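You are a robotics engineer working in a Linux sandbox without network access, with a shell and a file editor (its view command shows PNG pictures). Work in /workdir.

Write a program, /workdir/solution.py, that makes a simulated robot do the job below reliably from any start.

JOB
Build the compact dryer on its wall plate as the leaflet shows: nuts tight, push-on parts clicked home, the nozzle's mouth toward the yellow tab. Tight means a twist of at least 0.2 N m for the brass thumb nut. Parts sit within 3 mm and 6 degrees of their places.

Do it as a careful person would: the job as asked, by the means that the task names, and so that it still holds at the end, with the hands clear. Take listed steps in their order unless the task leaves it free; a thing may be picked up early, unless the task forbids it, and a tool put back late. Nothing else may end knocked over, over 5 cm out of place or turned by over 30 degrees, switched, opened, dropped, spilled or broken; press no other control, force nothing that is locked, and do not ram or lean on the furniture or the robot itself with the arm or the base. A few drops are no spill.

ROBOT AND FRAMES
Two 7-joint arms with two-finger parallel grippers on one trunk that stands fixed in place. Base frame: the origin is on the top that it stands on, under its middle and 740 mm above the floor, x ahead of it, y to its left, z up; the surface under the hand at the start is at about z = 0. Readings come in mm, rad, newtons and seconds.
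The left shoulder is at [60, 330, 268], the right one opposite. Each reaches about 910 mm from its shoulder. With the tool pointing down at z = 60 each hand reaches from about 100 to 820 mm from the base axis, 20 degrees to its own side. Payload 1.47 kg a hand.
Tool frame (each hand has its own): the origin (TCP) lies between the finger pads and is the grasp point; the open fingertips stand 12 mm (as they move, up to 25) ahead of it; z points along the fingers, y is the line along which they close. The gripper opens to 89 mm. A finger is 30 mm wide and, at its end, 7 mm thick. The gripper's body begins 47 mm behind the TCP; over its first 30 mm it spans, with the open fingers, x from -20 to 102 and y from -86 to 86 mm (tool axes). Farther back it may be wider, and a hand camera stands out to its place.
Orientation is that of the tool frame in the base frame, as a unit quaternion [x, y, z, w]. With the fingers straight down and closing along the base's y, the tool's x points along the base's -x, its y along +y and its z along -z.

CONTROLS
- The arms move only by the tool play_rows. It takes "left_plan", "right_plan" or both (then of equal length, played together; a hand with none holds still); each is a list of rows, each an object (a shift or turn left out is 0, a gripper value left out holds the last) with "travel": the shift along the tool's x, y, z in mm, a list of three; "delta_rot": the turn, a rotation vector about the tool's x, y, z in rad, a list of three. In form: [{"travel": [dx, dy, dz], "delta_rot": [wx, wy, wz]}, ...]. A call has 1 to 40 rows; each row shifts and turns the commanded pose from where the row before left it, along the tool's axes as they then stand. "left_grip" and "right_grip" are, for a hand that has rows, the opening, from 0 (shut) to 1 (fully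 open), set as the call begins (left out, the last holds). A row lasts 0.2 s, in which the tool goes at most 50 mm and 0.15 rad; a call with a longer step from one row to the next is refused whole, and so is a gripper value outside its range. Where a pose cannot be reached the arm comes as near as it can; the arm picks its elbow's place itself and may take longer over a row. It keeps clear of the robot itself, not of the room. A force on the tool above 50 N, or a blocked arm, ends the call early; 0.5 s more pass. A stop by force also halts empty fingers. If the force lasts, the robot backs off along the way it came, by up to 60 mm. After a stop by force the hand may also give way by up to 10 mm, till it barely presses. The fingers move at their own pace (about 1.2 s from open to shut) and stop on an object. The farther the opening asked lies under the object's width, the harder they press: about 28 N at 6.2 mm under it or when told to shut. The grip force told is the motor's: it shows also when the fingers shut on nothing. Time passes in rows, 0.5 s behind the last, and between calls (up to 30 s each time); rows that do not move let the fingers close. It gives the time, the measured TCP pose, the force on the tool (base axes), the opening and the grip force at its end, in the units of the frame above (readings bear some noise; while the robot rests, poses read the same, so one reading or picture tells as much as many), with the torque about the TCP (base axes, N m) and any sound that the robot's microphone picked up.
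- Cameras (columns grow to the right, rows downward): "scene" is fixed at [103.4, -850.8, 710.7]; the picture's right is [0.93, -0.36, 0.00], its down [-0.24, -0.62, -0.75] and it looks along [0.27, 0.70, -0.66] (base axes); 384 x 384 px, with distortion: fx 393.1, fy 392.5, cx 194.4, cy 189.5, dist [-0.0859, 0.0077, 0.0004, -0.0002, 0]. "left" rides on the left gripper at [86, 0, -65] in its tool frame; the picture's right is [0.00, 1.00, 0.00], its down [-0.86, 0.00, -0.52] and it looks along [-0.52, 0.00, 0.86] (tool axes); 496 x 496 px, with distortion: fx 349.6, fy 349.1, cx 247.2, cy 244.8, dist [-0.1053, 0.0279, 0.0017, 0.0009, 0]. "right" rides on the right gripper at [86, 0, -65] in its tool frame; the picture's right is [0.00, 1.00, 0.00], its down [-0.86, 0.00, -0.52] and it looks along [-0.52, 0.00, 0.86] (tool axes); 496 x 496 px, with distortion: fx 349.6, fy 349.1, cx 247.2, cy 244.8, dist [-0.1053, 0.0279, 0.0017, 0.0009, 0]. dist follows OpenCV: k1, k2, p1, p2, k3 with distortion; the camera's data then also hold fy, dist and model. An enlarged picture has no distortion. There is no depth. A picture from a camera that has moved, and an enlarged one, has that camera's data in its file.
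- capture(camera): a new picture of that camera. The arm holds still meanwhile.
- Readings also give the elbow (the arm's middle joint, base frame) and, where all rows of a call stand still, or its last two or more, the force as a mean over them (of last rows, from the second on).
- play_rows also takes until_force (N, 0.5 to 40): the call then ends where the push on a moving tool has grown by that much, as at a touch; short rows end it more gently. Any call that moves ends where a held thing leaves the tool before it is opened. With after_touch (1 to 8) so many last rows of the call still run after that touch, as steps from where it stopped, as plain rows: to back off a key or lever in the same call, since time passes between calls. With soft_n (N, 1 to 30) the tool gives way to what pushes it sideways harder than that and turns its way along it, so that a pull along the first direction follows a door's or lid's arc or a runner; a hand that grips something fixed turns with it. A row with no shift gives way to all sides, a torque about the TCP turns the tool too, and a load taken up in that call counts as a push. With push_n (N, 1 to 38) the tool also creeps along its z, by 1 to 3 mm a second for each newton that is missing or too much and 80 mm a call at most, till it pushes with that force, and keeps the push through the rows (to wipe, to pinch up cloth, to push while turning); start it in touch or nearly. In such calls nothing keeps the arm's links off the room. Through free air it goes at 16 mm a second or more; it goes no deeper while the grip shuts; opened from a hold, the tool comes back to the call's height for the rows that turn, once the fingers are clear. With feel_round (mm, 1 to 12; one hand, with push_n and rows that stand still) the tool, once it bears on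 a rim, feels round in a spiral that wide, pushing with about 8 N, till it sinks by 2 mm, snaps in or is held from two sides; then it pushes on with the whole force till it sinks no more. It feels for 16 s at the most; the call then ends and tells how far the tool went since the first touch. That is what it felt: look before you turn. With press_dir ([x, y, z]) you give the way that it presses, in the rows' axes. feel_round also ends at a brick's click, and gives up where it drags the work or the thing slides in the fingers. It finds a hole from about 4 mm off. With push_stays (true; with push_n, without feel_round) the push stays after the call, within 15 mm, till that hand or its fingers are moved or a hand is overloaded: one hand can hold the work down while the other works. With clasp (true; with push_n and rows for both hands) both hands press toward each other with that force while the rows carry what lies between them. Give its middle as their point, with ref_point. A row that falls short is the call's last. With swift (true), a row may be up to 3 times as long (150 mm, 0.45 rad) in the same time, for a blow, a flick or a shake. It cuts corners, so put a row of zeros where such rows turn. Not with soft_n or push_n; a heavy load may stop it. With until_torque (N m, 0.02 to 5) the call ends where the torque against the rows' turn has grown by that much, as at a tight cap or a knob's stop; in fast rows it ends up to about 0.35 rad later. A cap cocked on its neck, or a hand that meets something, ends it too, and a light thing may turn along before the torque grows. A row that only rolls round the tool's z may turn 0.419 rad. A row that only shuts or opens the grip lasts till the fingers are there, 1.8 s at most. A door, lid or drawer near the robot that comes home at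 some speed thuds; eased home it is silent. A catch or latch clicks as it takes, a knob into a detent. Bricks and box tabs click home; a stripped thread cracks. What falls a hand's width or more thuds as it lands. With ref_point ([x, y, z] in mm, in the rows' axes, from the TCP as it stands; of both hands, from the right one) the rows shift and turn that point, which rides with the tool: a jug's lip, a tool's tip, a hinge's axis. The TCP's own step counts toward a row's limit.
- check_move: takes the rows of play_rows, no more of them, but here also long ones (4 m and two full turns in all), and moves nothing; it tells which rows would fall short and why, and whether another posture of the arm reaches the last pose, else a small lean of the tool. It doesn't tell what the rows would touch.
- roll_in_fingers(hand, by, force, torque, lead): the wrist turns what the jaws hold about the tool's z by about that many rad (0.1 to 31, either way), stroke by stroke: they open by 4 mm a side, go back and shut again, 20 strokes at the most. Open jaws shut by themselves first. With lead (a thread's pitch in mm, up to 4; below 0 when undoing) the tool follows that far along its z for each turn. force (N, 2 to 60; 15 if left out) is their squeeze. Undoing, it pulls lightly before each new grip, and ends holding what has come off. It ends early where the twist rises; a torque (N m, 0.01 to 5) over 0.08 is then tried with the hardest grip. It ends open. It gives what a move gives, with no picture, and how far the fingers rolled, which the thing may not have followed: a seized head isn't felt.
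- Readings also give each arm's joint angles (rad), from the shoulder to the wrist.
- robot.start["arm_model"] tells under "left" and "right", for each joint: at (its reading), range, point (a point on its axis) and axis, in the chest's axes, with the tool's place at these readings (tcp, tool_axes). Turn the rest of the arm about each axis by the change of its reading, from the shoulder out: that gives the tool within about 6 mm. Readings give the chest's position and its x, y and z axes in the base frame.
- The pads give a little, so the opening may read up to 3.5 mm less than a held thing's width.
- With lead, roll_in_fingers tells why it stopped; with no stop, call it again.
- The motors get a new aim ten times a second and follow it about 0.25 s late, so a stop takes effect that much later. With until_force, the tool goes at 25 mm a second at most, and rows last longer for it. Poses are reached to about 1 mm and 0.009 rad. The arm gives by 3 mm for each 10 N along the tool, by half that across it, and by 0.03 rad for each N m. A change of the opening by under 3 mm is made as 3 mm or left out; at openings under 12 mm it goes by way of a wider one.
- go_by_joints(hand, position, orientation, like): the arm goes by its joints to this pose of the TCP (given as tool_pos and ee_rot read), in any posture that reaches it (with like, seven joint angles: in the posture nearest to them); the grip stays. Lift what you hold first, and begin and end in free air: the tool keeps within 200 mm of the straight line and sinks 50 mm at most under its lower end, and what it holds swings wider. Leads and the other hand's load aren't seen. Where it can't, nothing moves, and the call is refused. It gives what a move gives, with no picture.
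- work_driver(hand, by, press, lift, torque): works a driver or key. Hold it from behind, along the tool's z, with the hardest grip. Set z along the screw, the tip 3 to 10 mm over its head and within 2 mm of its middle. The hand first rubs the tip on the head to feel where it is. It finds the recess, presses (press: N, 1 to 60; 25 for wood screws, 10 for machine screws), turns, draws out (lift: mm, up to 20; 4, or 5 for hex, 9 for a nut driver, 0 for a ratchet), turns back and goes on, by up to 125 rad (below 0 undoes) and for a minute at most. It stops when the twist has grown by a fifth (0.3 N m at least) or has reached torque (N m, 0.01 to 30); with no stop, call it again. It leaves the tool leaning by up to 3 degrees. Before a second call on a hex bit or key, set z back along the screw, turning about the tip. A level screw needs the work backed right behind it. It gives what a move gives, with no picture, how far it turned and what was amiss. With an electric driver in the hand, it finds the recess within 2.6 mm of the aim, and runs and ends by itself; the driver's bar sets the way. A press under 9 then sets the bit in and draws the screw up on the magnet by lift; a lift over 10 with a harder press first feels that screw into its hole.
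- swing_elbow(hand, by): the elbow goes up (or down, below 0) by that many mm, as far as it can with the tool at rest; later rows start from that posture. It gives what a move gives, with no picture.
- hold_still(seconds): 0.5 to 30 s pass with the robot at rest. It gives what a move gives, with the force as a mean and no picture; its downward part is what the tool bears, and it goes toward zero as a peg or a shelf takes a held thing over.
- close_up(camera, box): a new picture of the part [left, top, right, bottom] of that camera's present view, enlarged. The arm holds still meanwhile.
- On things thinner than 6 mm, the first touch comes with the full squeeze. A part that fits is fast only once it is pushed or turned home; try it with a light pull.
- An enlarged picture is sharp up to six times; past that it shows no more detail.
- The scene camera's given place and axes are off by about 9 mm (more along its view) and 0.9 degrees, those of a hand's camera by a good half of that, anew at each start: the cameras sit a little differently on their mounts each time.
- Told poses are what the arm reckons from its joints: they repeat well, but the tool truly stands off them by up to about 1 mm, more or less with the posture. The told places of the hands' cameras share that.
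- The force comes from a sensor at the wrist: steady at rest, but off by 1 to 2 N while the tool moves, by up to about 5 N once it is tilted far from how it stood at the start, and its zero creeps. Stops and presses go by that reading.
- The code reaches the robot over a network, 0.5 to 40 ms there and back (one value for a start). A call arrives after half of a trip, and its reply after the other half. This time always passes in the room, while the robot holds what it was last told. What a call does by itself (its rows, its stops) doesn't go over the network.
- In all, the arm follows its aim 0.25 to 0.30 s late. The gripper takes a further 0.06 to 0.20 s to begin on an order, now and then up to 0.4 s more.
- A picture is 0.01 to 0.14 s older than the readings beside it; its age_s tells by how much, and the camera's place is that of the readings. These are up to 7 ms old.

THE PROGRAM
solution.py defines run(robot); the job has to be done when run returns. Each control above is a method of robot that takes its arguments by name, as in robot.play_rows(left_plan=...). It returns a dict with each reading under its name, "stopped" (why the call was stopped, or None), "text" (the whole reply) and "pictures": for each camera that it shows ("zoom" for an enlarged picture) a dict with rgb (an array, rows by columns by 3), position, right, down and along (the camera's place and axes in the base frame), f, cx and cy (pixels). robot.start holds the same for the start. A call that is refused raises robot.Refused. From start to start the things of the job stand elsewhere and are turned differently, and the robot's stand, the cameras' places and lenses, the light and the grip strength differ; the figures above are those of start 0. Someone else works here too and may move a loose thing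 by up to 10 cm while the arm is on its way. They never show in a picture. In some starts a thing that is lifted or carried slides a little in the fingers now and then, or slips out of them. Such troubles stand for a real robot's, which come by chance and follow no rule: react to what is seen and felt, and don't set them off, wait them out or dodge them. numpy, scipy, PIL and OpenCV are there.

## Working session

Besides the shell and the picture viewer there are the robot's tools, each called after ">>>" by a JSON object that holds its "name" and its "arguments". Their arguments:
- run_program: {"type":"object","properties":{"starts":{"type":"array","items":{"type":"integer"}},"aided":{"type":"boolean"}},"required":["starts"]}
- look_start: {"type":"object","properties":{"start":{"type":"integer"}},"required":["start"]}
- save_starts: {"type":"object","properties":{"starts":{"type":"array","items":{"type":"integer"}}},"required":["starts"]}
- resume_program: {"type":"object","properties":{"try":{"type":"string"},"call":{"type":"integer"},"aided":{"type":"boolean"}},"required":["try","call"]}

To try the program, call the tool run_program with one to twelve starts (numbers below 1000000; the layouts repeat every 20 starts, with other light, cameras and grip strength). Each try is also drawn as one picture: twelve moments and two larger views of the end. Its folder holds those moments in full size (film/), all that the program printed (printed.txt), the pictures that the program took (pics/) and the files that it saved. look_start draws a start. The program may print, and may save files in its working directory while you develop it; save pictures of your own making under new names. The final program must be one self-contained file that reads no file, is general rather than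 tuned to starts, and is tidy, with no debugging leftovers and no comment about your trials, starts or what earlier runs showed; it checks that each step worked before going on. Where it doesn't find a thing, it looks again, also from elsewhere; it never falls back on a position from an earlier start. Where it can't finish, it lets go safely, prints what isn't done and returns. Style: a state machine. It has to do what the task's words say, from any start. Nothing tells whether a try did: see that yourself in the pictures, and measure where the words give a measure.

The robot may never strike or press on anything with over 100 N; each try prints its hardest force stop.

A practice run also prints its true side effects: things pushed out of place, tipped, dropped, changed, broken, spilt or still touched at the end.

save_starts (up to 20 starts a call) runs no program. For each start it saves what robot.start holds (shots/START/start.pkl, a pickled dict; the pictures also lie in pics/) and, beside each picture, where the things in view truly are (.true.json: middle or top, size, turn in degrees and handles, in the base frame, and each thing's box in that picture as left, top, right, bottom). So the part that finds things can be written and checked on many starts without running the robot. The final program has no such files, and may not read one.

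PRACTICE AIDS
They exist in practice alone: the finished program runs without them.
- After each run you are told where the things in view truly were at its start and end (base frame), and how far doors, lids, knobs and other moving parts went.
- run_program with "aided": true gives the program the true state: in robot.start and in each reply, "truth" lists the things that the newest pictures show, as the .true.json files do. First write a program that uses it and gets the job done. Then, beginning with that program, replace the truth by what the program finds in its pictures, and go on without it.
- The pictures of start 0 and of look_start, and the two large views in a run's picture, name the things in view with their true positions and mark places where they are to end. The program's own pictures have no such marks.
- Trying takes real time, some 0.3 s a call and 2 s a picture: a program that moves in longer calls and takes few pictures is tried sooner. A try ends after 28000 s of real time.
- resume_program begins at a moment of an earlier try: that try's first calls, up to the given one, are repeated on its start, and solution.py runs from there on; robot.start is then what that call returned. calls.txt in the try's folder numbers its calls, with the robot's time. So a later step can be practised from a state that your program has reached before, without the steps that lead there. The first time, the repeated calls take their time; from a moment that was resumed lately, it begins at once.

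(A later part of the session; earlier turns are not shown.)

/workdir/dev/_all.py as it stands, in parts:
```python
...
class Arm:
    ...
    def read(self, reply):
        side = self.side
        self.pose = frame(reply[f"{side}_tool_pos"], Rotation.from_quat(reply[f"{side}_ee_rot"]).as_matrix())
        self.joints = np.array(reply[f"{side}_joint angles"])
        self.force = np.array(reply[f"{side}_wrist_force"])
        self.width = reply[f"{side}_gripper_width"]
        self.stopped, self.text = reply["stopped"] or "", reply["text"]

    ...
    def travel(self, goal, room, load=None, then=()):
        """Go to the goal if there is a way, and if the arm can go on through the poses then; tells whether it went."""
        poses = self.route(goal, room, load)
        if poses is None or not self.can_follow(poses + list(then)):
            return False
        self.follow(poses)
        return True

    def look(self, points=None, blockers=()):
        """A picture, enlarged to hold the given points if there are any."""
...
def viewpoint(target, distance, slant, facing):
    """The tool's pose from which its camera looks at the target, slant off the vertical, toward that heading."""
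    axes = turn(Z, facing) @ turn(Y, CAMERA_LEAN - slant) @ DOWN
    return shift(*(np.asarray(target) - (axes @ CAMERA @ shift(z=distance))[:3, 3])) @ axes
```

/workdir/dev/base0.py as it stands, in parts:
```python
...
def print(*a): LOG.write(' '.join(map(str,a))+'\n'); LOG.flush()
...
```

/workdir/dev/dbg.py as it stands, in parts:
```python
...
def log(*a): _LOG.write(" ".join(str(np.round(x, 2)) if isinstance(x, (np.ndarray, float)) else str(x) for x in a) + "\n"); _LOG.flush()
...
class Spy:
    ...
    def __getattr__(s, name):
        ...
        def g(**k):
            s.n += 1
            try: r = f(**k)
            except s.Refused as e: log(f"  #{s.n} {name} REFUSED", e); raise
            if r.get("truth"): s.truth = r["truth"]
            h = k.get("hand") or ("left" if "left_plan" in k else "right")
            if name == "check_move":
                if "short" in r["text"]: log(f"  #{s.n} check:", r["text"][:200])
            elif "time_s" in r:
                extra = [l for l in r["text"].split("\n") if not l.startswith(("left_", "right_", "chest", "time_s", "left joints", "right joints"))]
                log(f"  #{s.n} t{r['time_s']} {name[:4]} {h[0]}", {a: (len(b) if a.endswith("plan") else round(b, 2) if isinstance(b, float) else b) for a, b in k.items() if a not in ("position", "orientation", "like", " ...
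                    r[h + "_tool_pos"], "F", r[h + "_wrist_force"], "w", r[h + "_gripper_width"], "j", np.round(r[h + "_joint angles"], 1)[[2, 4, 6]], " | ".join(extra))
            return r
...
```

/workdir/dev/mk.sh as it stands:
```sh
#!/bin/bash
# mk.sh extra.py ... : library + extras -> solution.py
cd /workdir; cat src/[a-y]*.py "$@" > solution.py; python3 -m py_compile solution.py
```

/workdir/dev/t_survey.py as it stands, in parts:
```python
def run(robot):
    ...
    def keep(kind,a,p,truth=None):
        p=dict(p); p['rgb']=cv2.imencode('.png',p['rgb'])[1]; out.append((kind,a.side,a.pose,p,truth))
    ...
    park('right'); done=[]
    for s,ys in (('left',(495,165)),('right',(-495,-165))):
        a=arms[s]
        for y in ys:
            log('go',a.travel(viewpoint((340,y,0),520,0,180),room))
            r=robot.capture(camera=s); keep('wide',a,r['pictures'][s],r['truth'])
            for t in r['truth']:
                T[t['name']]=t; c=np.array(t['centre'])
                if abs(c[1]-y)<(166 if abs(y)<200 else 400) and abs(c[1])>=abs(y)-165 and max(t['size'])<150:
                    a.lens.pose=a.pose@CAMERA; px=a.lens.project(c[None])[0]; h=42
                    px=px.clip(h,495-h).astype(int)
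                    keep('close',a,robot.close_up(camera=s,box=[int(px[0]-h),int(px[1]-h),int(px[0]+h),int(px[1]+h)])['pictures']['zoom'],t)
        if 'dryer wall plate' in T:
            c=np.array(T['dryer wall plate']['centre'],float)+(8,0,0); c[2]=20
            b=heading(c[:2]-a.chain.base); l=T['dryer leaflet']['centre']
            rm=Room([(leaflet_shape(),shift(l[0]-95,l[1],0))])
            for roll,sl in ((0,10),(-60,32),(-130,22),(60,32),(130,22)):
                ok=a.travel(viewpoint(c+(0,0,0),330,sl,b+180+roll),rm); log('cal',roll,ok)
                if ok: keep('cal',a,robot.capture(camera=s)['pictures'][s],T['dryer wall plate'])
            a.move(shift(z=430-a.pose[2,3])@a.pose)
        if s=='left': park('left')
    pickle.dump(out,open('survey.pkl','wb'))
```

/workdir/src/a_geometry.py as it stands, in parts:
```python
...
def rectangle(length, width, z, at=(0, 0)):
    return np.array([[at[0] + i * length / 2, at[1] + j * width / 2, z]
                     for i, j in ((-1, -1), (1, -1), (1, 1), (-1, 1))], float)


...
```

View /workdir/pics/a.png

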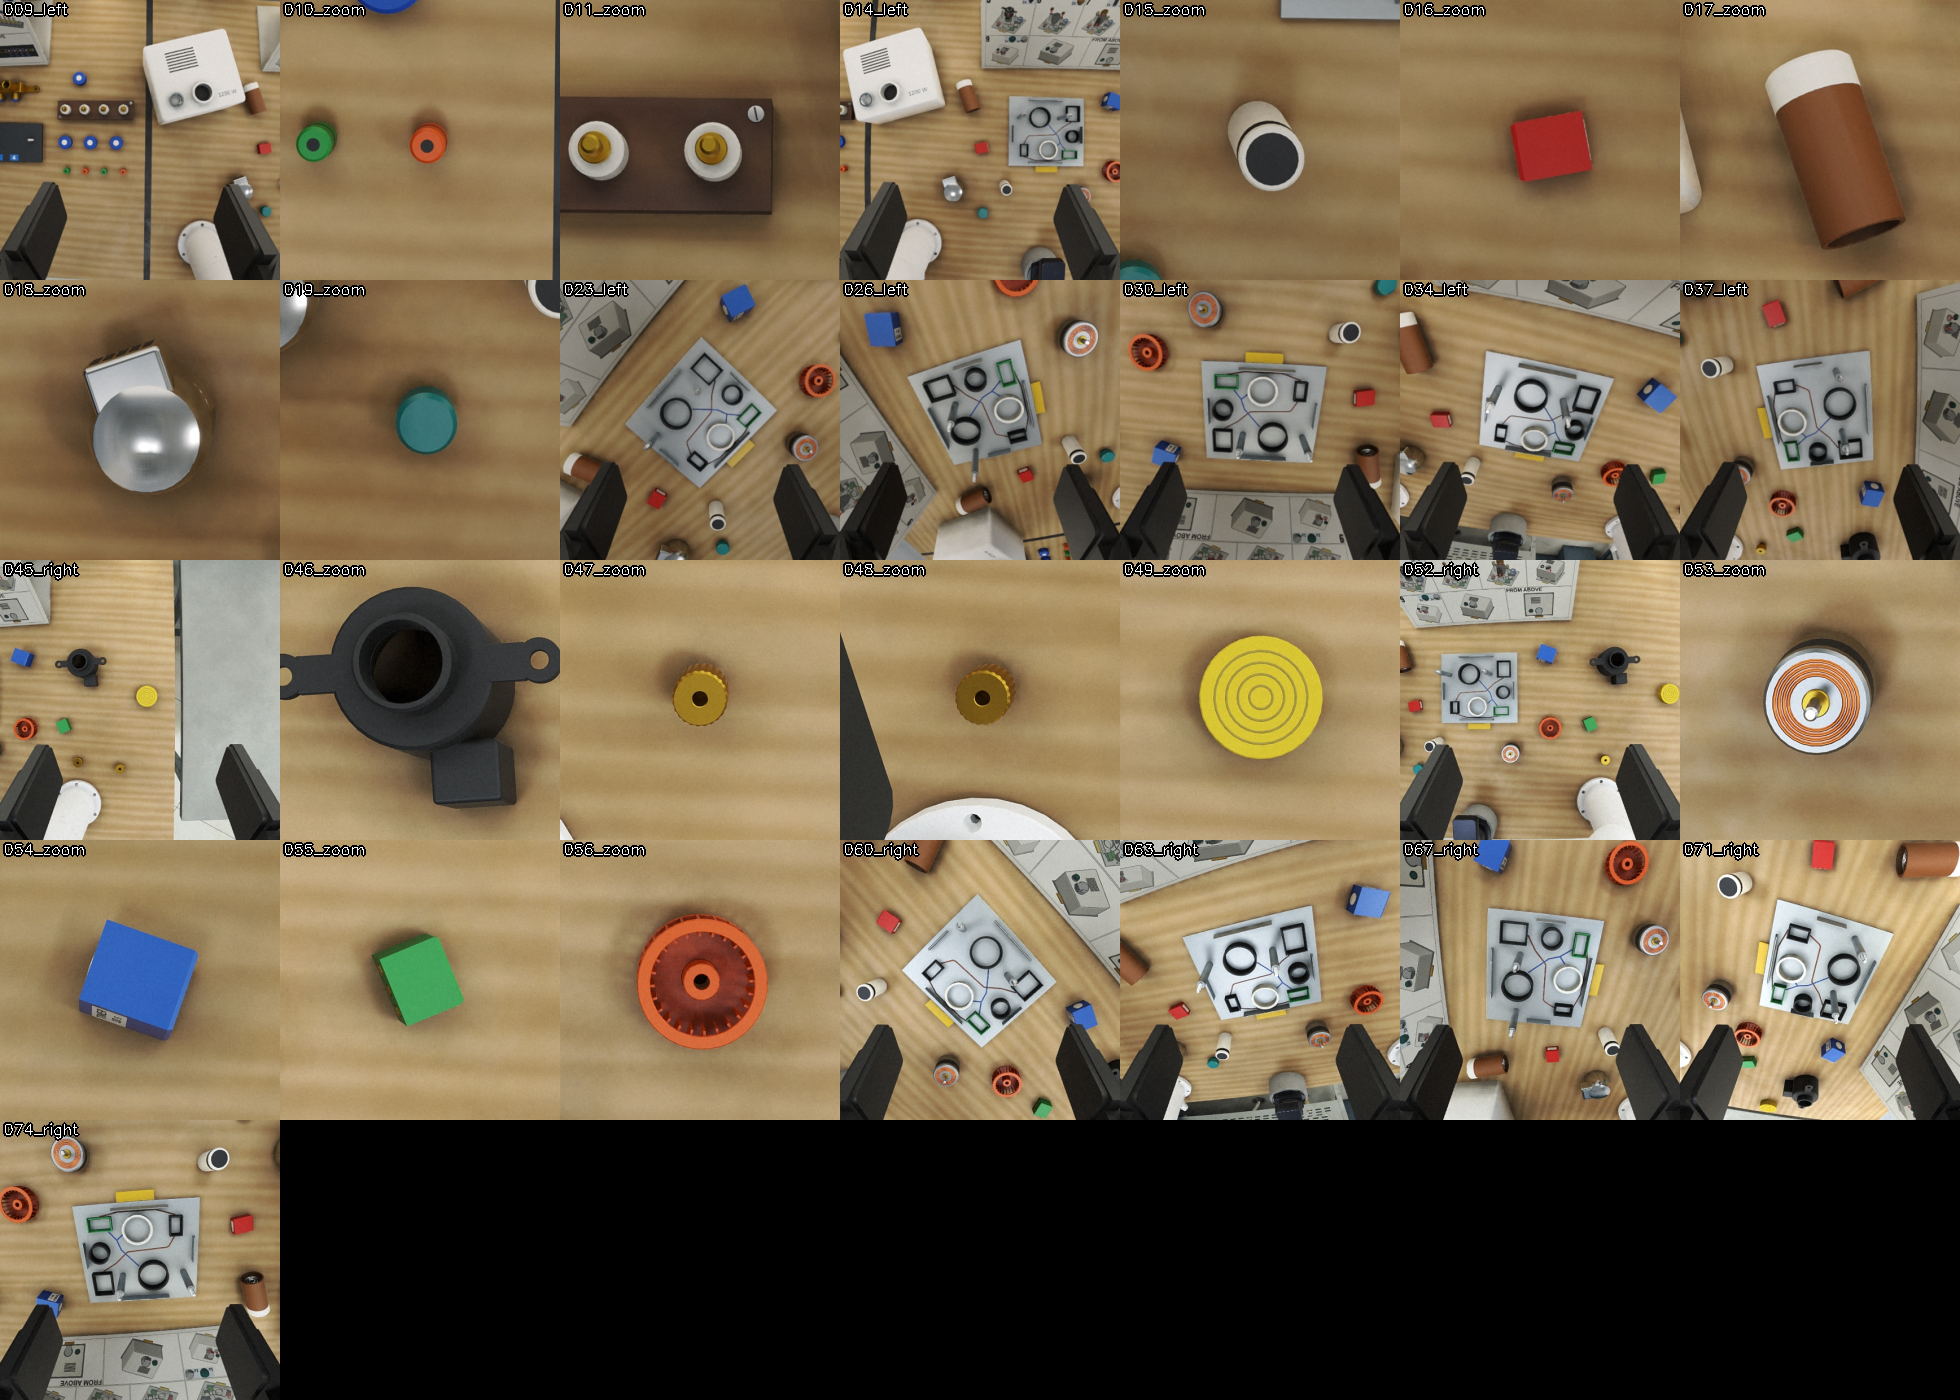

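```bash
cd /workdir; python3 - <<'E'
s=open('dev/t_survey.py').read()
s=s.replace("""            for roll,sl in ((0,10),(-60,32),(-130,22),(60,32),(130,22)):
                ok=a.travel(viewpoint(c+(0,0,0),330,sl,b+180+roll),rm); log('cal',roll,ok)
                if ok: keep('cal',a,robot.capture(camera=s)['pictures'][s],T['dryer wall plate'])
""","""            for roll,sl,d in ((0,10,400),(-60,34,290),(-130,18,270),(60,36,380),(130,22,280)):
                ok=a.travel(viewpoint(c+(0,0,0),d,sl,b+180+roll),rm); log('cal',roll,ok)
                if ok:
                    v=a.look(np.vstack([rectangle(216,216,z,c[:2]) for z in (0,30)])); keep('cal',a,robot.last['pictures']['zoom'],T['dryer wall plate'])
""")
s=s.replace("max(t['size'])<150:","max(t['size'])<150 and t['name'].split()[-1] in 'capacitor motor housing timer block carrier fan nut filter heater nozzle cap'.split():")
open('dev/t_survey.py','w').write(s)
s=open('dev/dbg.py').read()
s=s.replace("            if r.get(\"truth\")","            s.last = r\n            if r.get(\"truth\")")
open('dev/dbg.py','w').write(s)
E
dev/mk.sh dev/dbg.py dev/t_survey.py
```

```text
(no output)
```

>>> {"name": "run_program", "arguments": {"starts": [20,21,22,23,24,25,26,27,28,29], "aided": true}}

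```text
start 20: the program ran to its end; ended at 41 s after 42 calls; force stops 0; side effects: none; picture: runs/010_start20/film.png
truly, at the start (base frame, mm): white capacitor middle [221.0, 101.0, 26.0], turned 28.0 degrees; fan motor middle [200.0, -96.0, 27.0], turned -135.0 degrees; black fan housing middle [416.0, -354.0, 30.0], turned -86.0 degrees; blue timer middle [449.0, -188.0, 14.0], turned -110.0 degrees; green terminal block middle [269.0, -299.0, 8.0], turned -158.0 degrees; red fuse carrier middle [319.0, 163.0, 7.0], turned 101.0 degrees; orange fan middle [261.0, -195.0, 11.0], turned 77.0 degrees; brass thumb nut middle [160.0, -446.0, 10.0], turned -14.0 degrees; brass thumb nut middle [175.0, -337.0, 10.0], turned -63.0 degrees; yellow air filter middle [346.0, -515.0, 9.0], turned 54.0 degrees; brown heater middle [451.0, 200.0, 20.0], turned 18.0 degrees; white dryer cover middle [487.0, 377.0, 56.0], turned -75.0 degrees; air nozzle middle [214.0, 234.0, 21.0], turned 109.0 degrees; dryer leaflet middle [633.0, -41.0, 133.0], turned -88.0 degrees; dryer wall plate middle [357.0, -10.0, 41.0], turned -90.0 degrees
truly, at the end (base frame, mm): white capacitor middle [221.0, 101.0, 26.0], turned 28.0 degrees; fan motor middle [200.0, -96.0, 27.0], turned -135.0 degrees; black fan housing middle [416.0, -354.0, 30.0], turned -86.0 degrees; blue timer middle [449.0, -188.0, 14.0], turned -110.0 degrees; green terminal block middle [269.0, -299.0, 8.0], turned -158.0 degrees; red fuse carrier middle [319.0, 163.0, 7.0], turned 101.0 degrees; orange fan middle [261.0, -195.0, 11.0], turned 77.0 degrees; brass thumb nut middle [160.0, -446.0, 10.0], turned -14.0 degrees; brass thumb nut middle [175.0, -337.0, 10.0], turned -63.0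 degrees; yellow air filter middle [346.0, -515.0, 9.0], turned 54.0 degrees; brown heater middle [451.0, 200.0, 20.0], turned 18.0 degrees; white dryer cover middle [487.0, 377.0, 56.0], turned -75.0 degrees; air nozzle middle [214.0, 234.0, 21.0], turned 109.0 degrees; teal button cap middle [150.0, 157.0, 10.0], turned 5.0 degrees; white valve head middle [415.0, 640.0, 26.0], turned -90.0 degrees; white valve head middle [415.0, 690.0, 26.0], turned -90.0 degrees

start 21: the program crashed; ended at 39 s after 25 calls; force stops 0; side effects: none; picture: runs/010_start21/film.png
truly, at the start (base frame, mm): white capacitor middle [257.0, -357.0, 26.0], turned -9.0 degrees; fan motor middle [436.0, -439.0, 27.0], turned -138.0 degrees; black fan housing middle [491.0, -670.0, 30.0], turned 95.0 degrees; blue timer middle [510.0, -532.0, 14.0], turned 47.0 degrees; green terminal block middle [320.0, -446.0, 8.0], turned -50.0 degrees; red fuse carrier middle [356.0, 15.0, 7.0], turned 145.0 degrees; orange fan middle [377.0, -553.0, 11.0], turned -173.0 degrees; brass thumb nut middle [472.0, -350.0, 10.0], turned -34.0 degrees; brass thumb nut middle [495.0, -230.0, 10.0], turned -161.0 degrees; yellow air filter middle [80.0, -508.0, 9.0], turned -159.0 degrees; brown heater middle [210.0, -64.0, 20.0], turned -104.0 degrees; white dryer cover middle [581.0, 128.0, 56.0], turned -166.0 degrees; teal button cap middle [349.0, -49.0, 10.0], turned -164.0 degrees; dryer wall plate middle [357.0, -210.0, 41.0], turned -90.0 degrees; dryer leaflet middle [639.0, -260.0, 133.0], turned -90.0 degrees
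truly, at the end (base frame, mm): white capacitor middle [257.0, -357.0, 26.0], turned -9.0 degrees; fan motor middle [436.0, -439.0, 27.0], turned -138.0 degrees; black fan housing middle [491.0, -670.0, 30.0], turned 95.0 degrees; blue timer middle [510.0, -532.0, 14.0], turned 47.0 degrees; green terminal block middle [320.0, -446.0, 8.0], turned -50.0 degrees; red fuse carrier middle [356.0, 15.0, 7.0], turned 145.0 degrees; orange fan middle [377.0, -553.0, 11.0], turned -173.0 degrees; brass thumb nut middle [472.0, -350.0, 10.0], turned -34.0 degrees; brass thumb nut middle [495.0, -230.0, 10.0], turned -161.0 degrees; yellow air filter middle [80.0, -508.0, 9.0], turned -159.0 degrees; brown heater middle [210.0, -64.0, 20.0], turned -104.0 degrees; white dryer cover middle [581.0, 128.0, 56.0], turned -166.0 degrees; air nozzle middle [144.0, 47.0, 21.0], turned -74.0 degrees; teal button cap middle [349.0, -49.0, 10.0], turned -164.0 degrees; dryer wall plate middle [357.0, -210.0, 41.0], turned -90.0 degrees; dryer leaflet middle [639.0, -260.0, 133.0], turned -90.0 degrees
Traceback (most recent call last):
  File "solution.py", line 908, in run
    a.move(shift(z=430-a.pose[2,3])@a.pose)
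    ~~~~~~^^^^^^^^^^^^^^^^^^^^^^^^^^^^^^^^^
  File "solution.py", line 762, in move
    self.follow(straight(self.pose, goal, stride), **options)
    ~~~~~~~~~~~^^^^^^^^^^^^^^^^^^^^^^^^^^^^^^^^^^^^^^^^^^^^^^
  File "solution.py", line 759, in follow
    raise Setback(f"the {self.side} arm did not get there: {self.stopped or 'it fell short'}")
<run_path>.Setback: the left arm did not get there: it fell short

start 22: the program ran to its end; ended at 72 s after 63 calls; force stops 0; side effects: none; picture: runs/010_start22/film.png
truly, at the start (base frame, mm): white capacitor middle [511.0, 184.0, 26.0], turned -77.0 degrees; fan motor middle [424.0, -439.0, 27.0], turned -150.0 degrees; black fan housing middle [473.0, -244.0, 30.0], turned 88.0 degrees; blue timer middle [454.0, -125.0, 14.0], turned -93.0 degrees; green terminal block middle [236.0, -229.0, 8.0], turned 67.0 degrees; red fuse carrier middle [186.0, 235.0, 7.0], turned 7.0 degrees; orange fan middle [77.0, -154.0, 11.0], turned -49.0 degrees; brass thumb nut middle [499.0, 49.0, 10.0], turned 143.0 degrees; brass thumb nut middle [500.0, -341.0, 10.0], turned -91.0 degrees; yellow air filter middle [356.0, -208.0, 9.0], turned 71.0 degrees; brown heater middle [432.0, 261.0, 39.0], turned -81.0 degrees; white dryer cover middle [480.0, 430.0, 56.0], turned 126.0 degrees; air nozzle middle [258.0, 437.0, 21.0], turned 157.0 degrees; teal button cap middle [325.0, 179.0, 10.0], turned -92.0 degrees; dryer leaflet middle [641.0, -31.0, 133.0], turned -90.0 degrees; dryer wall plate middle [357.0, 40.0, 41.0], turned -90.0 degrees
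truly, at the end (base frame, mm): white capacitor middle [511.0, 184.0, 26.0], turned -77.0 degrees; fan motor middle [424.0, -439.0, 27.0], turned -150.0 degrees; black fan housing middle [473.0, -244.0, 30.0], turned 88.0 degrees; blue timer middle [454.0, -125.0, 14.0], turned -93.0 degrees; green terminal block middle [236.0, -229.0, 8.0], turned 67.0 degrees; red fuse carrier middle [186.0, 235.0, 7.0], turned 7.0 degrees; orange fan middle [77.0, -154.0, 11.0], turned -49.0 degrees; brass thumb nut middle [499.0, 49.0, 10.0], turned 143.0 degrees; brass thumb nut middle [500.0, -341.0, 10.0], turned -91.0 degrees; yellow air filter middle [356.0, -208.0, 9.0], turned 71.0 degrees; brown heater middle [432.0, 261.0, 39.0], turned -81.0 degrees; white dryer cover middle [480.0, 430.0, 56.0], turned 126.0 degrees; air nozzle middle [258.0, 437.0, 21.0], turned 157.0 degrees; teal button cap middle [325.0, 179.0, 10.0], turned -92.0 degrees; dryer wall plate middle [357.0, 40.0, 41.0], turned -90.0 degrees; blue valve knob middle [330.0, 609.0, 8.0], turned -90.0 degrees

start 23: the program ran to its end; ended at 73 s after 63 calls; force stops 0; side effects: none; picture: runs/010_start23/film.png
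truly, at the start (base frame, mm): white capacitor middle [463.0, 4.0, 26.0], turned -5.0 degrees; fan motor middle [484.0, -474.0, 27.0], turned -146.0 degrees; black fan housing middle [398.0, -322.0, 30.0], turned -84.0 degrees; blue timer middle [108.0, -9.0, 14.0], turned -86.0 degrees; green terminal block middle [393.0, -493.0, 8.0], turned -43.0 degrees; red fuse carrier middle [311.0, 139.0, 7.0], turned 127.0 degrees; orange fan middle [212.0, -339.0, 11.0], turned -167.0 degrees; brass thumb nut middle [91.0, -187.0, 10.0], turned 179.0 degrees; brass thumb nut middle [74.0, -109.0, 10.0], turned 7.0 degrees; yellow air filter middle [268.0, -199.0, 9.0], turned 32.0 degrees; brown heater middle [280.0, 388.0, 20.0], turned -85.0 degrees; white dryer cover middle [447.0, 320.0, 56.0], turned -5.0 degrees; air nozzle middle [142.0, 99.0, 21.0], turned -79.0 degrees; teal button cap middle [401.0, 173.0, 10.0], turned 16.0 degrees; dryer wall plate middle [307.0, -10.0, 41.0], turned -90.0 degrees; dryer leaflet middle [589.0, -60.0, 133.0], turned -90.0 degrees
truly, at the end (base frame, mm): white capacitor middle [463.0, 4.0, 26.0], turned -5.0 degrees; fan motor middle [484.0, -474.0, 27.0], turned -146.0 degrees; black fan housing middle [398.0, -322.0, 30.0], turned -84.0 degrees; blue timer middle [108.0, -9.0, 14.0], turned -86.0 degrees; green terminal block middle [393.0, -493.0, 8.0], turned -43.0 degrees; red fuse carrier middle [311.0, 139.0, 7.0], turned 127.0 degrees; orange fan middle [212.0, -339.0, 11.0], turned -167.0 degrees; brass thumb nut middle [91.0, -187.0, 10.0], turned 179.0 degrees; brass thumb nut middle [74.0, -109.0, 10.0], turned 7.0 degrees; yellow air filter middle [268.0, -199.0, 9.0], turned 32.0 degrees; brown heater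 middle [280.0, 388.0, 20.0], turned -85.0 degrees; white dryer cover middle [447.0, 320.0, 56.0], turned -5.0 degrees; air nozzle middle [142.0, 99.0, 21.0], turned -79.0 degrees; teal button cap middle [401.0, 173.0, 10.0], turned 16.0 degrees; dryer wall plate middle [307.0, -10.0, 41.0], turned -90.0 degrees; white valve head middle [365.0, 540.0, 26.0], turned -90.0 degrees

start 24: the program ran to its end; ended at 73 s after 63 calls; force stops 0; side effects: none; picture: runs/010_start24/film.png
truly, at the start (base frame, mm): white capacitor middle [185.0, -217.0, 26.0], turned -143.0 degrees; fan motor middle [158.0, 31.0, 27.0], turned 1.0 degrees; black fan housing middle [425.0, -208.0, 30.0], turned 4.0 degrees; blue timer middle [483.0, -56.0, 14.0], turned -81.0 degrees; green terminal block middle [237.0, -62.0, 8.0], turned -157.0 degrees; red fuse carrier middle [559.0, 444.0, 7.0], turned 130.0 degrees; orange fan middle [298.0, -161.0, 11.0], turned -27.0 degrees; brass thumb nut middle [380.0, -76.0, 10.0], turned -41.0 degrees; brass thumb nut middle [169.0, -102.0, 10.0], turned 30.0 degrees; yellow air filter middle [524.0, -310.0, 9.0], turned -67.0 degrees; brown heater middle [502.0, 205.0, 20.0], turned 177.0 degrees; white dryer cover middle [397.0, 353.0, 56.0], turned -87.0 degrees; air nozzle middle [203.0, 378.0, 21.0], turned 142.0 degrees; teal button cap middle [247.0, 254.0, 10.0], turned -22.0 degrees; dryer wall plate middle [357.0, 90.0, 41.0], turned -90.0 degrees; dryer leaflet middle [645.0, 63.0, 133.0], turned -90.0 degrees
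truly, at the end (base frame, mm): white capacitor middle [185.0, -217.0, 26.0], turned -143.0 degrees; fan motor middle [158.0, 31.0, 27.0], turned 1.0 degrees; black fan housing middle [425.0, -208.0, 30.0], turned 4.0 degrees; blue timer middle [483.0, -56.0, 14.0], turned -81.0 degrees; green terminal block middle [237.0, -62.0, 8.0], turned -157.0 degrees; red fuse carrier middle [559.0, 444.0, 7.0], turned 130.0 degrees; orange fan middle [298.0, -161.0, 11.0], turned -27.0 degrees; brass thumb nut middle [380.0, -76.0, 10.0], turned -41.0 degrees; brass thumb nut middle [169.0, -102.0, 10.0], turned 30.0 degrees; yellow air filter middle [524.0, -310.0, 9.0], turned -67.0 degrees; brown heater middle [502.0, 205.0, 20.0], turned 177.0 degrees; white dryer cover middle [397.0, 353.0, 56.0], turned -87.0 degrees; air nozzle middle [203.0, 378.0, 21.0], turned 142.0 degrees; teal button cap middle [247.0, 254.0, 10.0], turned -22.0 degrees; white valve head middle [415.0, 640.0, 26.0], turned -90.0 degrees; dryer wall plate middle [357.0, 90.0, 41.0], turned -90.0 degrees

start 25: the program ran to its end; ended at 40 s after 41 calls; force stops 0; side effects: none; picture: runs/010_start25/film.png
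truly, at the start (base frame, mm): white capacitor middle [360.0, -114.0, 26.0], turned -167.0 degrees; black fan housing middle [464.0, -250.0, 30.0], turned -90.0 degrees; blue timer middle [179.0, 38.0, 14.0], turned -4.0 degrees; green terminal block middle [480.0, -125.0, 8.0], turned 92.0 degrees; orange fan middle [359.0, -211.0, 11.0], turned -38.0 degrees; brass thumb nut middle [165.0, -223.0, 10.0], turned 64.0 degrees; brass thumb nut middle [439.0, -353.0, 10.0], turned 36.0 degrees; yellow air filter middle [233.0, -364.0, 9.0], turned -162.0 degrees; brown heater middle [429.0, 199.0, 20.0], turned 156.0 degrees; white dryer cover middle [516.0, 421.0, 56.0], turned 143.0 degrees; air nozzle middle [275.0, 277.0, 21.0], turned 147.0 degrees; teal button cap middle [505.0, 130.0, 10.0], turned 103.0 degrees; dryer wall plate middle [357.0, 40.0, 41.0], turned -90.0 degrees; dryer leaflet middle [642.0, 38.0, 133.0], turned -88.0 degrees
truly, at the end (base frame, mm): white capacitor middle [360.0, -114.0, 26.0], turned -167.0 degrees; black fan housing middle [464.0, -250.0, 30.0], turned -90.0 degrees; blue timer middle [179.0, 38.0, 14.0], turned -4.0 degrees; green terminal block middle [480.0, -125.0, 8.0], turned 92.0 degrees; red fuse carrier middle [84.0, 128.0, 7.0], turned 23.0 degrees; orange fan middle [359.0, -211.0, 11.0], turned -38.0 degrees; brass thumb nut middle [165.0, -223.0, 10.0], turned 64.0 degrees; brass thumb nut middle [439.0, -353.0, 10.0], turned 36.0 degrees; yellow air filter middle [233.0, -364.0, 9.0], turned -162.0 degrees; brown heater middle [429.0, 199.0, 20.0], turned 156.0 degrees; white dryer cover middle [516.0, 421.0, 56.0], turned 143.0 degrees; air nozzle middle [275.0, 277.0, 21.0], turned 147.0 degrees;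 teal button cap middle [505.0, 130.0, 10.0], turned 103.0 degrees; white valve head middle [415.0, 640.0, 26.0], turned -90.0 degrees; white valve head middle [415.0, 690.0, 26.0], turned -90.0 degrees; white valve head middle [415.0, 590.0, 26.0], turned -90.0 degrees

start 26: the program crashed; ended at 71 s after 60 calls; force stops 0; side effects: none; picture: runs/010_start26/film.png
truly, at the start (base frame, mm): white capacitor middle [245.0, 10.0, 26.0], turned -171.0 degrees; fan motor middle [134.0, 85.0, 27.0], turned 68.0 degrees; black fan housing middle [424.0, -195.0, 30.0], turned -94.0 degrees; blue timer middle [333.0, 21.0, 14.0], turned -173.0 degrees; green terminal block middle [511.0, 183.0, 8.0], turned -95.0 degrees; red fuse carrier middle [324.0, 415.0, 7.0], turned -15.0 degrees; orange fan middle [328.0, -142.0, 11.0], turned -180.0 degrees; brass thumb nut middle [400.0, 2.0, 10.0], turned 152.0 degrees; brass thumb nut middle [193.0, -115.0, 10.0], turned 48.0 degrees; yellow air filter middle [267.0, -282.0, 9.0], turned -156.0 degrees; brown heater middle [639.0, 410.0, 20.0], turned 15.0 degrees; white dryer cover middle [442.0, 586.0, 56.0], turned 173.0 degrees; air nozzle middle [333.0, 355.0, 21.0], turned -91.0 degrees; teal button cap middle [197.0, 381.0, 10.0], turned -7.0 degrees; dryer wall plate middle [357.0, 190.0, 41.0], turned -90.0 degrees; dryer leaflet middle [649.0, 155.0, 133.0], turned -90.0 degrees
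truly, at the end (base frame, mm): white capacitor middle [245.0, 10.0, 26.0], turned -171.0 degrees; fan motor middle [134.0, 85.0, 27.0], turned 68.0 degrees; black fan housing middle [424.0, -195.0, 30.0], turned -94.0 degrees; blue timer middle [333.0, 21.0, 14.0], turned -173.0 degrees; green terminal block middle [511.0, 183.0, 8.0], turned -95.0 degrees; red fuse carrier middle [324.0, 415.0, 7.0], turned -15.0 degrees; orange fan middle [328.0, -142.0, 11.0], turned -180.0 degrees; brass thumb nut middle [400.0, 2.0, 10.0], turned 152.0 degrees; brass thumb nut middle [193.0, -115.0, 10.0], turned 48.0 degrees; yellow air filter middle [267.0, -282.0, 9.0], turned -156.0 degrees; brown heater middle [639.0, 410.0, 20.0], turned 15.0 degrees; white dryer cover middle [442.0, 586.0, 56.0], turned 173.0 degrees; air nozzle middle [333.0, 355.0, 21.0], turned -91.0 degrees; teal button cap middle [197.0, 381.0, 10.0], turned -7.0 degrees; dryer wall plate middle [357.0, 190.0, 41.0], turned -90.0 degrees; white valve head middle [415.0, 740.0, 26.0], turned -90.0 degrees
Traceback (most recent call last):
  File "solution.py", line 908, in run
    a.move(shift(z=430-a.pose[2,3])@a.pose)
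    ~~~~~~^^^^^^^^^^^^^^^^^^^^^^^^^^^^^^^^^
  File "solution.py", line 762, in move
    self.follow(straight(self.pose, goal, stride), **options)
    ~~~~~~~~~~~^^^^^^^^^^^^^^^^^^^^^^^^^^^^^^^^^^^^^^^^^^^^^^
  File "solution.py", line 759, in follow
    raise Setback(f"the {self.side} arm did not get there: {self.stopped or 'it fell short'}")
<run_path>.Setback: the right arm did not get there: it fell short

start 27: the program crashed; ended at 35 s after 37 calls; force stops 0; side effects: none; picture: runs/010_start27/film.png
truly, at the start (base frame, mm): white capacitor middle [202.0, 98.0, 26.0], turned 1.0 degrees; fan motor middle [254.0, -82.0, 27.0], turned 17.0 degrees; black fan housing middle [502.0, -92.0, 30.0], turned -104.0 degrees; blue timer middle [128.0, -118.0, 14.0], turned 155.0 degrees; green terminal block middle [73.0, 71.0, 8.0], turned 133.0 degrees; red fuse carrier middle [207.0, 182.0, 7.0], turned -116.0 degrees; orange fan middle [339.0, -24.0, 11.0], turned 115.0 degrees; brass thumb nut middle [433.0, -213.0, 10.0], turned -17.0 degrees; brass thumb nut middle [419.0, 15.0, 10.0], turned 165.0 degrees; yellow air filter middle [320.0, -290.0, 9.0], turned -90.0 degrees; brown heater middle [436.0, 332.0, 20.0], turned -109.0 degrees; white dryer cover middle [461.0, 577.0, 56.0], turned -3.0 degrees; air nozzle middle [251.0, 487.0, 21.0], turned -104.0 degrees; teal button cap middle [340.0, 389.0, 10.0], turned -50.0 degrees; dryer leaflet middle [621.0, 218.0, 133.0], turned -89.0 degrees; dryer wall plate middle [357.0, 190.0, 41.0], turned -90.0 degrees
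truly, at the end (base frame, mm): white capacitor middle [202.0, 98.0, 26.0], turned 1.0 degrees; fan motor middle [254.0, -82.0, 27.0], turned 17.0 degrees; black fan housing middle [502.0, -92.0, 30.0], turned -104.0 degrees; blue timer middle [128.0, -118.0, 14.0], turned 155.0 degrees; green terminal block middle [73.0, 71.0, 8.0], turned 133.0 degrees; red fuse carrier middle [207.0, 182.0, 7.0], turned -116.0 degrees; orange fan middle [339.0, -24.0, 11.0], turned 115.0 degrees; brass thumb nut middle [419.0, 15.0, 10.0], turned 165.0 degrees; brown heater middle [436.0, 332.0, 20.0], turned -109.0 degrees; white dryer cover middle [461.0, 577.0, 56.0], turned -3.0 degrees; air nozzle middle [251.0, 487.0, 21.0], turned -104.0 degrees; teal button cap middle [340.0, 389.0, 10.0], turned -50.0 degrees; dryer wall plate middle [357.0, 190.0, 41.0], turned -90.0 degrees; dryer leaflet middle [621.0, 218.0, 133.0], turned -89.0 degrees
Traceback (most recent call last):
  File "solution.py", line 908, in run
    a.move(shift(z=430-a.pose[2,3])@a.pose)
    ~~~~~~^^^^^^^^^^^^^^^^^^^^^^^^^^^^^^^^^
  File "solution.py", line 762, in move
    self.follow(straight(self.pose, goal, stride), **options)
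    ~~~~~~~~~~~^^^^^^^^^^^^^^^^^^^^^^^^^^^^^^^^^^^^^^^^^^^^^^
  File "solution.py", line 759, in follow
    raise Setback(f"the {self.side} arm did not get there: {self.stopped or 'it fell short'}")
<run_path>.Setback: the right arm did not get there: it fell short

start 28: the program ran to its end; ended at 72 s after 63 calls; force stops 0; side effects: none; picture: runs/010_start28/film.png
truly, at the start (base frame, mm): white capacitor middle [208.0, 68.0, 26.0], turned 143.0 degrees; fan motor middle [371.0, -275.0, 27.0], turned 140.0 degrees; black fan housing middle [506.0, -280.0, 30.0], turned 85.0 degrees; blue timer middle [448.0, -68.0, 14.0], turned 80.0 degrees; green terminal block middle [304.0, -82.0, 8.0], turned 30.0 degrees; orange fan middle [289.0, -163.0, 11.0], turned 133.0 degrees; brass thumb nut middle [364.0, -120.0, 10.0], turned -116.0 degrees; brown heater middle [393.0, 264.0, 20.0], turned -132.0 degrees; white dryer cover middle [460.0, 462.0, 56.0], turned 128.0 degrees; air nozzle middle [178.0, 463.0, 21.0], turned 87.0 degrees; teal button cap middle [519.0, 237.0, 10.0], turned 25.0 degrees; dryer leaflet middle [649.0, 36.0, 133.0], turned -90.0 degrees; dryer wall plate middle [357.0, 90.0, 41.0], turned -90.0 degrees; white valve head middle [415.0, 640.0, 26.0], turned -90.0 degrees
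truly, at the end (base frame, mm): white capacitor middle [208.0, 68.0, 26.0], turned 143.0 degrees; fan motor middle [371.0, -275.0, 27.0], turned 140.0 degrees; black fan housing middle [506.0, -280.0, 30.0], turned 85.0 degrees; blue timer middle [448.0, -68.0, 14.0], turned 80.0 degrees; green terminal block middle [304.0, -82.0, 8.0], turned 30.0 degrees; red fuse carrier middle [104.0, 233.0, 7.0], turned 123.0 degrees; orange fan middle [289.0, -163.0, 11.0], turned 133.0 degrees; brass thumb nut middle [364.0, -120.0, 10.0], turned -116.0 degrees; yellow air filter middle [152.0, -110.0, 9.0], turned -149.0 degrees; brown heater middle [393.0, 264.0, 20.0], turned -132.0 degrees; white dryer cover middle [460.0, 462.0, 56.0], turned 128.0 degrees; air nozzle middle [178.0, 463.0, 21.0], turned 87.0 degrees; teal button cap middle [519.0, 237.0, 10.0], turned 25.0 degrees; white valve head middle [415.0, 640.0, 26.0], turned -90.0 degrees; white valve head middle [415.0, 690.0, 26.0], turned -90.0 degrees; blue valve knob middle [330.0, 659.0, 8.0], turned -90.0 degrees

start 29: the program ran to its end; ended at 72 s after 63 calls; force stops 0; side effects: none; picture: runs/010_start29/film.png
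truly, at the start (base frame, mm): white capacitor middle [508.0, -122.0, 26.0], turned -151.0 degrees; fan motor middle [235.0, -287.0, 27.0], turned -97.0 degrees; black fan housing middle [570.0, -461.0, 30.0], turned -92.0 degrees; blue timer middle [378.0, -302.0, 14.0], turned 132.0 degrees; green terminal block middle [194.0, -358.0, 8.0], turned 15.0 degrees; red fuse carrier middle [303.0, 252.0, 7.0], turned -121.0 degrees; orange fan middle [400.0, -456.0, 11.0], turned -9.0 degrees; brass thumb nut middle [430.0, -360.0, 10.0], turned -101.0 degrees; brass thumb nut middle [165.0, -147.0, 10.0], turned 98.0 degrees; yellow air filter middle [291.0, -418.0, 9.0], turned 100.0 degrees; brown heater middle [480.0, 83.0, 20.0], turned -155.0 degrees; white dryer cover middle [482.0, 283.0, 56.0], turned 40.0 degrees; air nozzle middle [142.0, 164.0, 21.0], turned -36.0 degrees; teal button cap middle [308.0, 114.0, 10.0], turned 129.0 degrees; dryer leaflet middle [639.0, -160.0, 133.0], turned -90.0 degrees; dryer wall plate middle [357.0, -110.0, 41.0], turned -90.0 degrees
truly, at the end (base frame, mm): white capacitor middle [508.0, -122.0, 26.0], turned -151.0 degrees; fan motor middle [235.0, -287.0, 27.0], turned -97.0 degrees; black fan housing middle [570.0, -461.0, 30.0], turned -92.0 degrees; blue timer middle [378.0, -302.0, 14.0], turned 132.0 degrees; green terminal block middle [194.0, -358.0, 8.0], turned 15.0 degrees; red fuse carrier middle [303.0, 252.0, 7.0], turned -121.0 degrees; orange fan middle [400.0, -456.0, 11.0], turned -9.0 degrees; brass thumb nut middle [430.0, -360.0, 10.0], turned -101.0 degrees; brass thumb nut middle [165.0, -147.0, 10.0], turned 98.0 degrees; yellow air filter middle [291.0, -418.0, 9.0], turned 100.0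 degrees; brown heater middle [480.0, 83.0, 20.0], turned -155.0 degrees; white dryer cover middle [482.0, 283.0, 56.0], turned 40.0 degrees; air nozzle middle [142.0, 164.0, 21.0], turned -36.0 degrees; teal button cap middle [308.0, 114.0, 10.0], turned 129.0 degrees; dryer wall plate middle [357.0, -110.0, 41.0], turned -90.0 degrees; blue valve knob middle [330.0, 595.0, 8.0], turned -90.0 degrees
```

```bash
cd /workdir; for s in 20 21 25 26 27; do echo == $s; grep -v ' play ' runs/010_start$s/log.txt | cut -c1-220 | tr '\n' '~'; echo; done; echo; tail -4 runs/010_start21/log.txt | cut -c1-200;  tail -14 runs/010_start20/log.txt | cut -c1-200
```

```text
== 20
park False~go True~go True~cal 0 True~cal -60 True~cal -130 True~cal 60 True~cal 130 True~park True~go False~go False~cal 0 False~cal -60 False~cal -130 False~cal 60 False~cal 130 False~
== 21
park True~go True~go True~cal 0 True~cal -60 True~cal -130 True~cal 60 False~cal 130 True~
== 25
park False~go True~go True~cal 0 True~cal -60 True~cal -130 True~cal 60 True~cal 130 True~park True~go False~go False~cal 0 False~cal -60 False~cal -130 False~cal 60 False~cal 130 False~
== 26
park True~go True~go True~cal 0 True~cal -60 True~cal -130 True~cal 60 True~cal 130 True~park True~go True~go True~cal 0 True~cal -60 True~cal -130 True~cal 60 False~cal 130 True~
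== 27
park True~go False~go False~cal 0 False~cal -60 False~cal -130 False~cal 60 False~cal 130 False~park False~go True~go True~cal 0 True~cal -60 True~  #33 check: right hand would fall short: row 1, 2, 3, 4 (row 1: the arm would meet the other arm; short by 5.0 mm and 0.087 rad; another posture of the arm reaches the last pose)~cal -130 False~cal 60 False~cal 130 True~

cal 60 False
  #23 t37.5 play l {'left_plan': 40} [375.4, -182.0, 202.7] F [0.3, -0.5, 0.2] w 88.8 j [1.8 0.9 1.8] 
cal 130 True
  #25 t39.3 play l {'left_plan': 8} [375.2, -181.3, 358.4] F [-0.5, -0.3, 0.4] w 88.8 j [1.9 0.9 2. ] left hand out of reach, approached as far as the arm can: row 6 (row 6: the arm is stretched; shor
cal 60 True
  #27 t32.0 play l {'left_plan': 12} [369.6, 19.1, 202.6] F [0.2, 0.1, 0.2] w 88.8 j [1.3 0.9 1.5] 
cal 130 True
  #29 t34.2 play l {'left_plan': 8} [369.8, 19.1, 430.3] F [0.1, 0.2, 0.3] w 88.8 j [1.2 0.6 1.7] 
  #31 t39.2 play l {'left_plan': 22} [335.5, 658.5, 431.1] F [0.0, -0.2, 0.4] w 88.8 j [ 0.8  0.1 -0.1] 
park True
go False
go False
cal 0 False
cal -60 False
cal -130 False
cal 60 False
cal 130 False
  #42 t41.2 play r {'right_plan': 1} [432.4, -368.6, 429.6] F [0.0, 0.4, -0.1] w 88.8 j [-0.9 -0.5 -2.8] 
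```

```bash
cd /workdir; for s in 21 23; do grep ' play ' runs/010_start$s/log.txt | sed 's/F \[[^]]*\]//; s/{[^:]*: //' | cut -c1-100; done; head -5 runs/010_start23/calls.txt | cut -c1-200
```

```text
  #1 t1.8 play l 6} [458.6, -63.9, 429.3]  w 88.8 j [ 0.1 -0.1 -2.3] 
  #2 t3.1 play r 4} [348.8, -435.5, 430.1]  w 88.8 j [0.3 0.2 2.6] 
  #4 t7.8 play r 19} [337.1, -659.2, 430.4]  w 88.8 j [-0.2 -0.   0. ] 
  #6 t14.6 play l 31} [300.1, 494.9, 421.1]  w 88.8 j [-0.3  0.  -0.6] 
  #9 t17.5 play l 11} [299.1, 164.5, 419.4]  w 88.8 j [0.5 0.4 0.2] 
  #14 t22.3 play l 19} [370.7, -220.7, 323.6]  w 88.8 j [ 2.   0.5 -0.3] 
  #17 t25.4 play l 12} [327.7, -272.5, 200.5]  w 88.8 j [ 2.4  0.5 -1.2] 
  #20 t28.6 play l 13} [351.2, -207.4, 194.4]  w 88.8 j [ 2.6  0.5 -2.5] 
  #23 t37.5 play l 40} [375.4, -182.0, 202.7]  w 88.8 j [1.8 0.9 1.8] 
  #25 t39.3 play l 8} [375.2, -181.3, 358.4]  w 88.8 j [1.9 0.9 2. ] left hand out of reach, approac
  #1 t1.6 play l 5} [386.5, 66.5, 429.8]  w 88.8 j [-0.1 -0.  -2.4] 
  #2 t3.4 play r 6} [493.9, -430.9, 429.7]  w 88.8 j [0.7 0.  2.9] 
  #4 t7.9 play r 19} [336.2, -659.0, 430.5]  w 88.8 j [ 0.2  0.  -0. ] 
  #6 t14.7 play l 31} [299.1, 494.7, 420.5]  w 88.8 j [-0.3  0.  -0.5] 
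  #10 t18.4 play l 11} [299.7, 166.2, 421.7]  w 88.8 j [0.5 0.3 0.2] 
  #17 t21.5 play l 11} [322.7, -21.1, 321.9]  w 88.8 j [ 0.7  0.5 -0.4] 
  #20 t24.6 play l 12} [286.7, -76.8, 201.2]  w 88.8 j [ 0.9 -0.1 -0.8] 
  #23 t28.4 play l 12} [300.8, -9.7, 194.3]  w 88.8 j [ 0.8  0.2 -2.4] 
  #26 t34.9 play l 29} [445.6, 6.2, 270.8]  w 88.8 j [ 0.7 -0.   0.9] 
  #29 t38.0 play l 12} [321.7, 19.7, 202.0]  w 88.8 j [ 0.7 -0.   2.3] 
  #31 t40.2 play l 8} [322.8, 20.0, 429.2]  w 88.8 j [ 0.7 -0.   2.2] 
  #33 t45.5 play l 23} [338.0, 658.6, 431.6]  w 88.8 j [-0.3 -0.   0. ] 
  #35 t48.5 play r 12} [299.7, -494.7, 419.5]  w 88.8 j [-0.   0.4 -0.9] 
  #41 t51.5 play r 11} [300.3, -165.3, 418.7]  w 88.8 j [ 0.5  0.7 -0.2] 
  #49 t54.4 play r 10} [321.4, 1.2, 324.0]  w 88.8 j [ 0.9  1.  -0.8] 
  #52 t57.4 play r 12} [387.6, -21.1, 200.6]  w 88.8 j [1.3 1.  0.1] 
  #55 t61.0 play r 12} [318.3, -23.3, 194.3]  w 88.8 j [1.3 0.8 1.6] 
  #58 t67.5 play r 29} [266.2, 112.3, 271.0]  w 88.8 j [ 1.8  0.2 -1. ] 
  #61 t70.6 play r 12} [285.5, -11.2, 202.3]  w 88.8 j [ 1.9 -0.4 -1.9] 
  #63 t72.8 play r 8} [285.4, -11.2, 430.6]  w 88.8 j [ 2.1 -0.3 -1.9] 
1 1.6 s play_rows
2 3.4 s play_rows
3 3.5 s check_move
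4 7.9 s play_rows
5 7.9 s check_move
```

```bash
cd /workdir
cat runs/010_start23/pics/010_zoom.json; echo; cat runs/010_start23/pics/009_left.json; echo; ls shots/3/pics; python3 -c "
import json;t=json.load(open('/workdir/shots/3/pics/000_scene.true.json'));print(type(t), t if isinstance(t,dict) else t[:2])" | cut -c1-700
```

```text
{"position": [339.1, 495.2, 520.1], "right": [-0.0007, -1.0, -0.0027], "down": [-1.0, 0.0007, 0.0004], "along": [-0.0004, 0.0027, -1.0], "f": 2021.2, "cx": -184.0, "cy": -0.1, "age_s": 0.046}
{"position": [339.0, 495.3, 520.2], "right": [-0.0005, -1.0, -0.0025], "down": [-1.0, 0.0005, 0.0002], "along": [-0.0002, 0.0025, -1.0], "f": 349.6, "cx": 247.2, "cy": 244.8, "fy": 349.1, "dist": [-0.1053, 0.0279, 0.0017, 0.0009, 0], "model": "radial", "age_s": 0.03}
000_left.json
000_left.png
000_left.true.json
000_right.json
000_right.png
000_right.true.json
000_scene.json
000_scene.png
000_scene.true.json
<class 'dict'> {'time_s': 0.0, 'things': [{'name': 'white capacitor', 'centre': [463.0, 4.0, 26.0], 'size': [27.0, 27.0, 52.0], 'yaw': -5.0, 'tilt': 0, 'foot_top_z': [0.0, 52.0], 'box': [204, 191, 210, 205]}, {'name': 'fan motor', 'centre': [484.0, -474.0, 27.0], 'size': [46.0, 46.0, 53.0], 'yaw': -146.0, 'tilt': 0, 'foot_top_z': [0.0, 53.0], 'box': [292, 221, 306, 237]}, {'name': 'black fan housing', 'centre': [398.0, -322.0, 30.0], 'size': [127.0, 92.0, 60.0], 'yaw': -84.0, 'tilt': 0, 'foot_top_z': [0.0, 60.0], 'box': [240, 210, 268, 234]}, {'name': 'blue timer', 'centre': [108.0, -9.0, 14.0], 'size': [28.0, 36.0, 42.0], 'yaw': -86.0, 'tilt': 90, 'foot_top_z': [0.0, 28.0], 'box': [131, 212
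```

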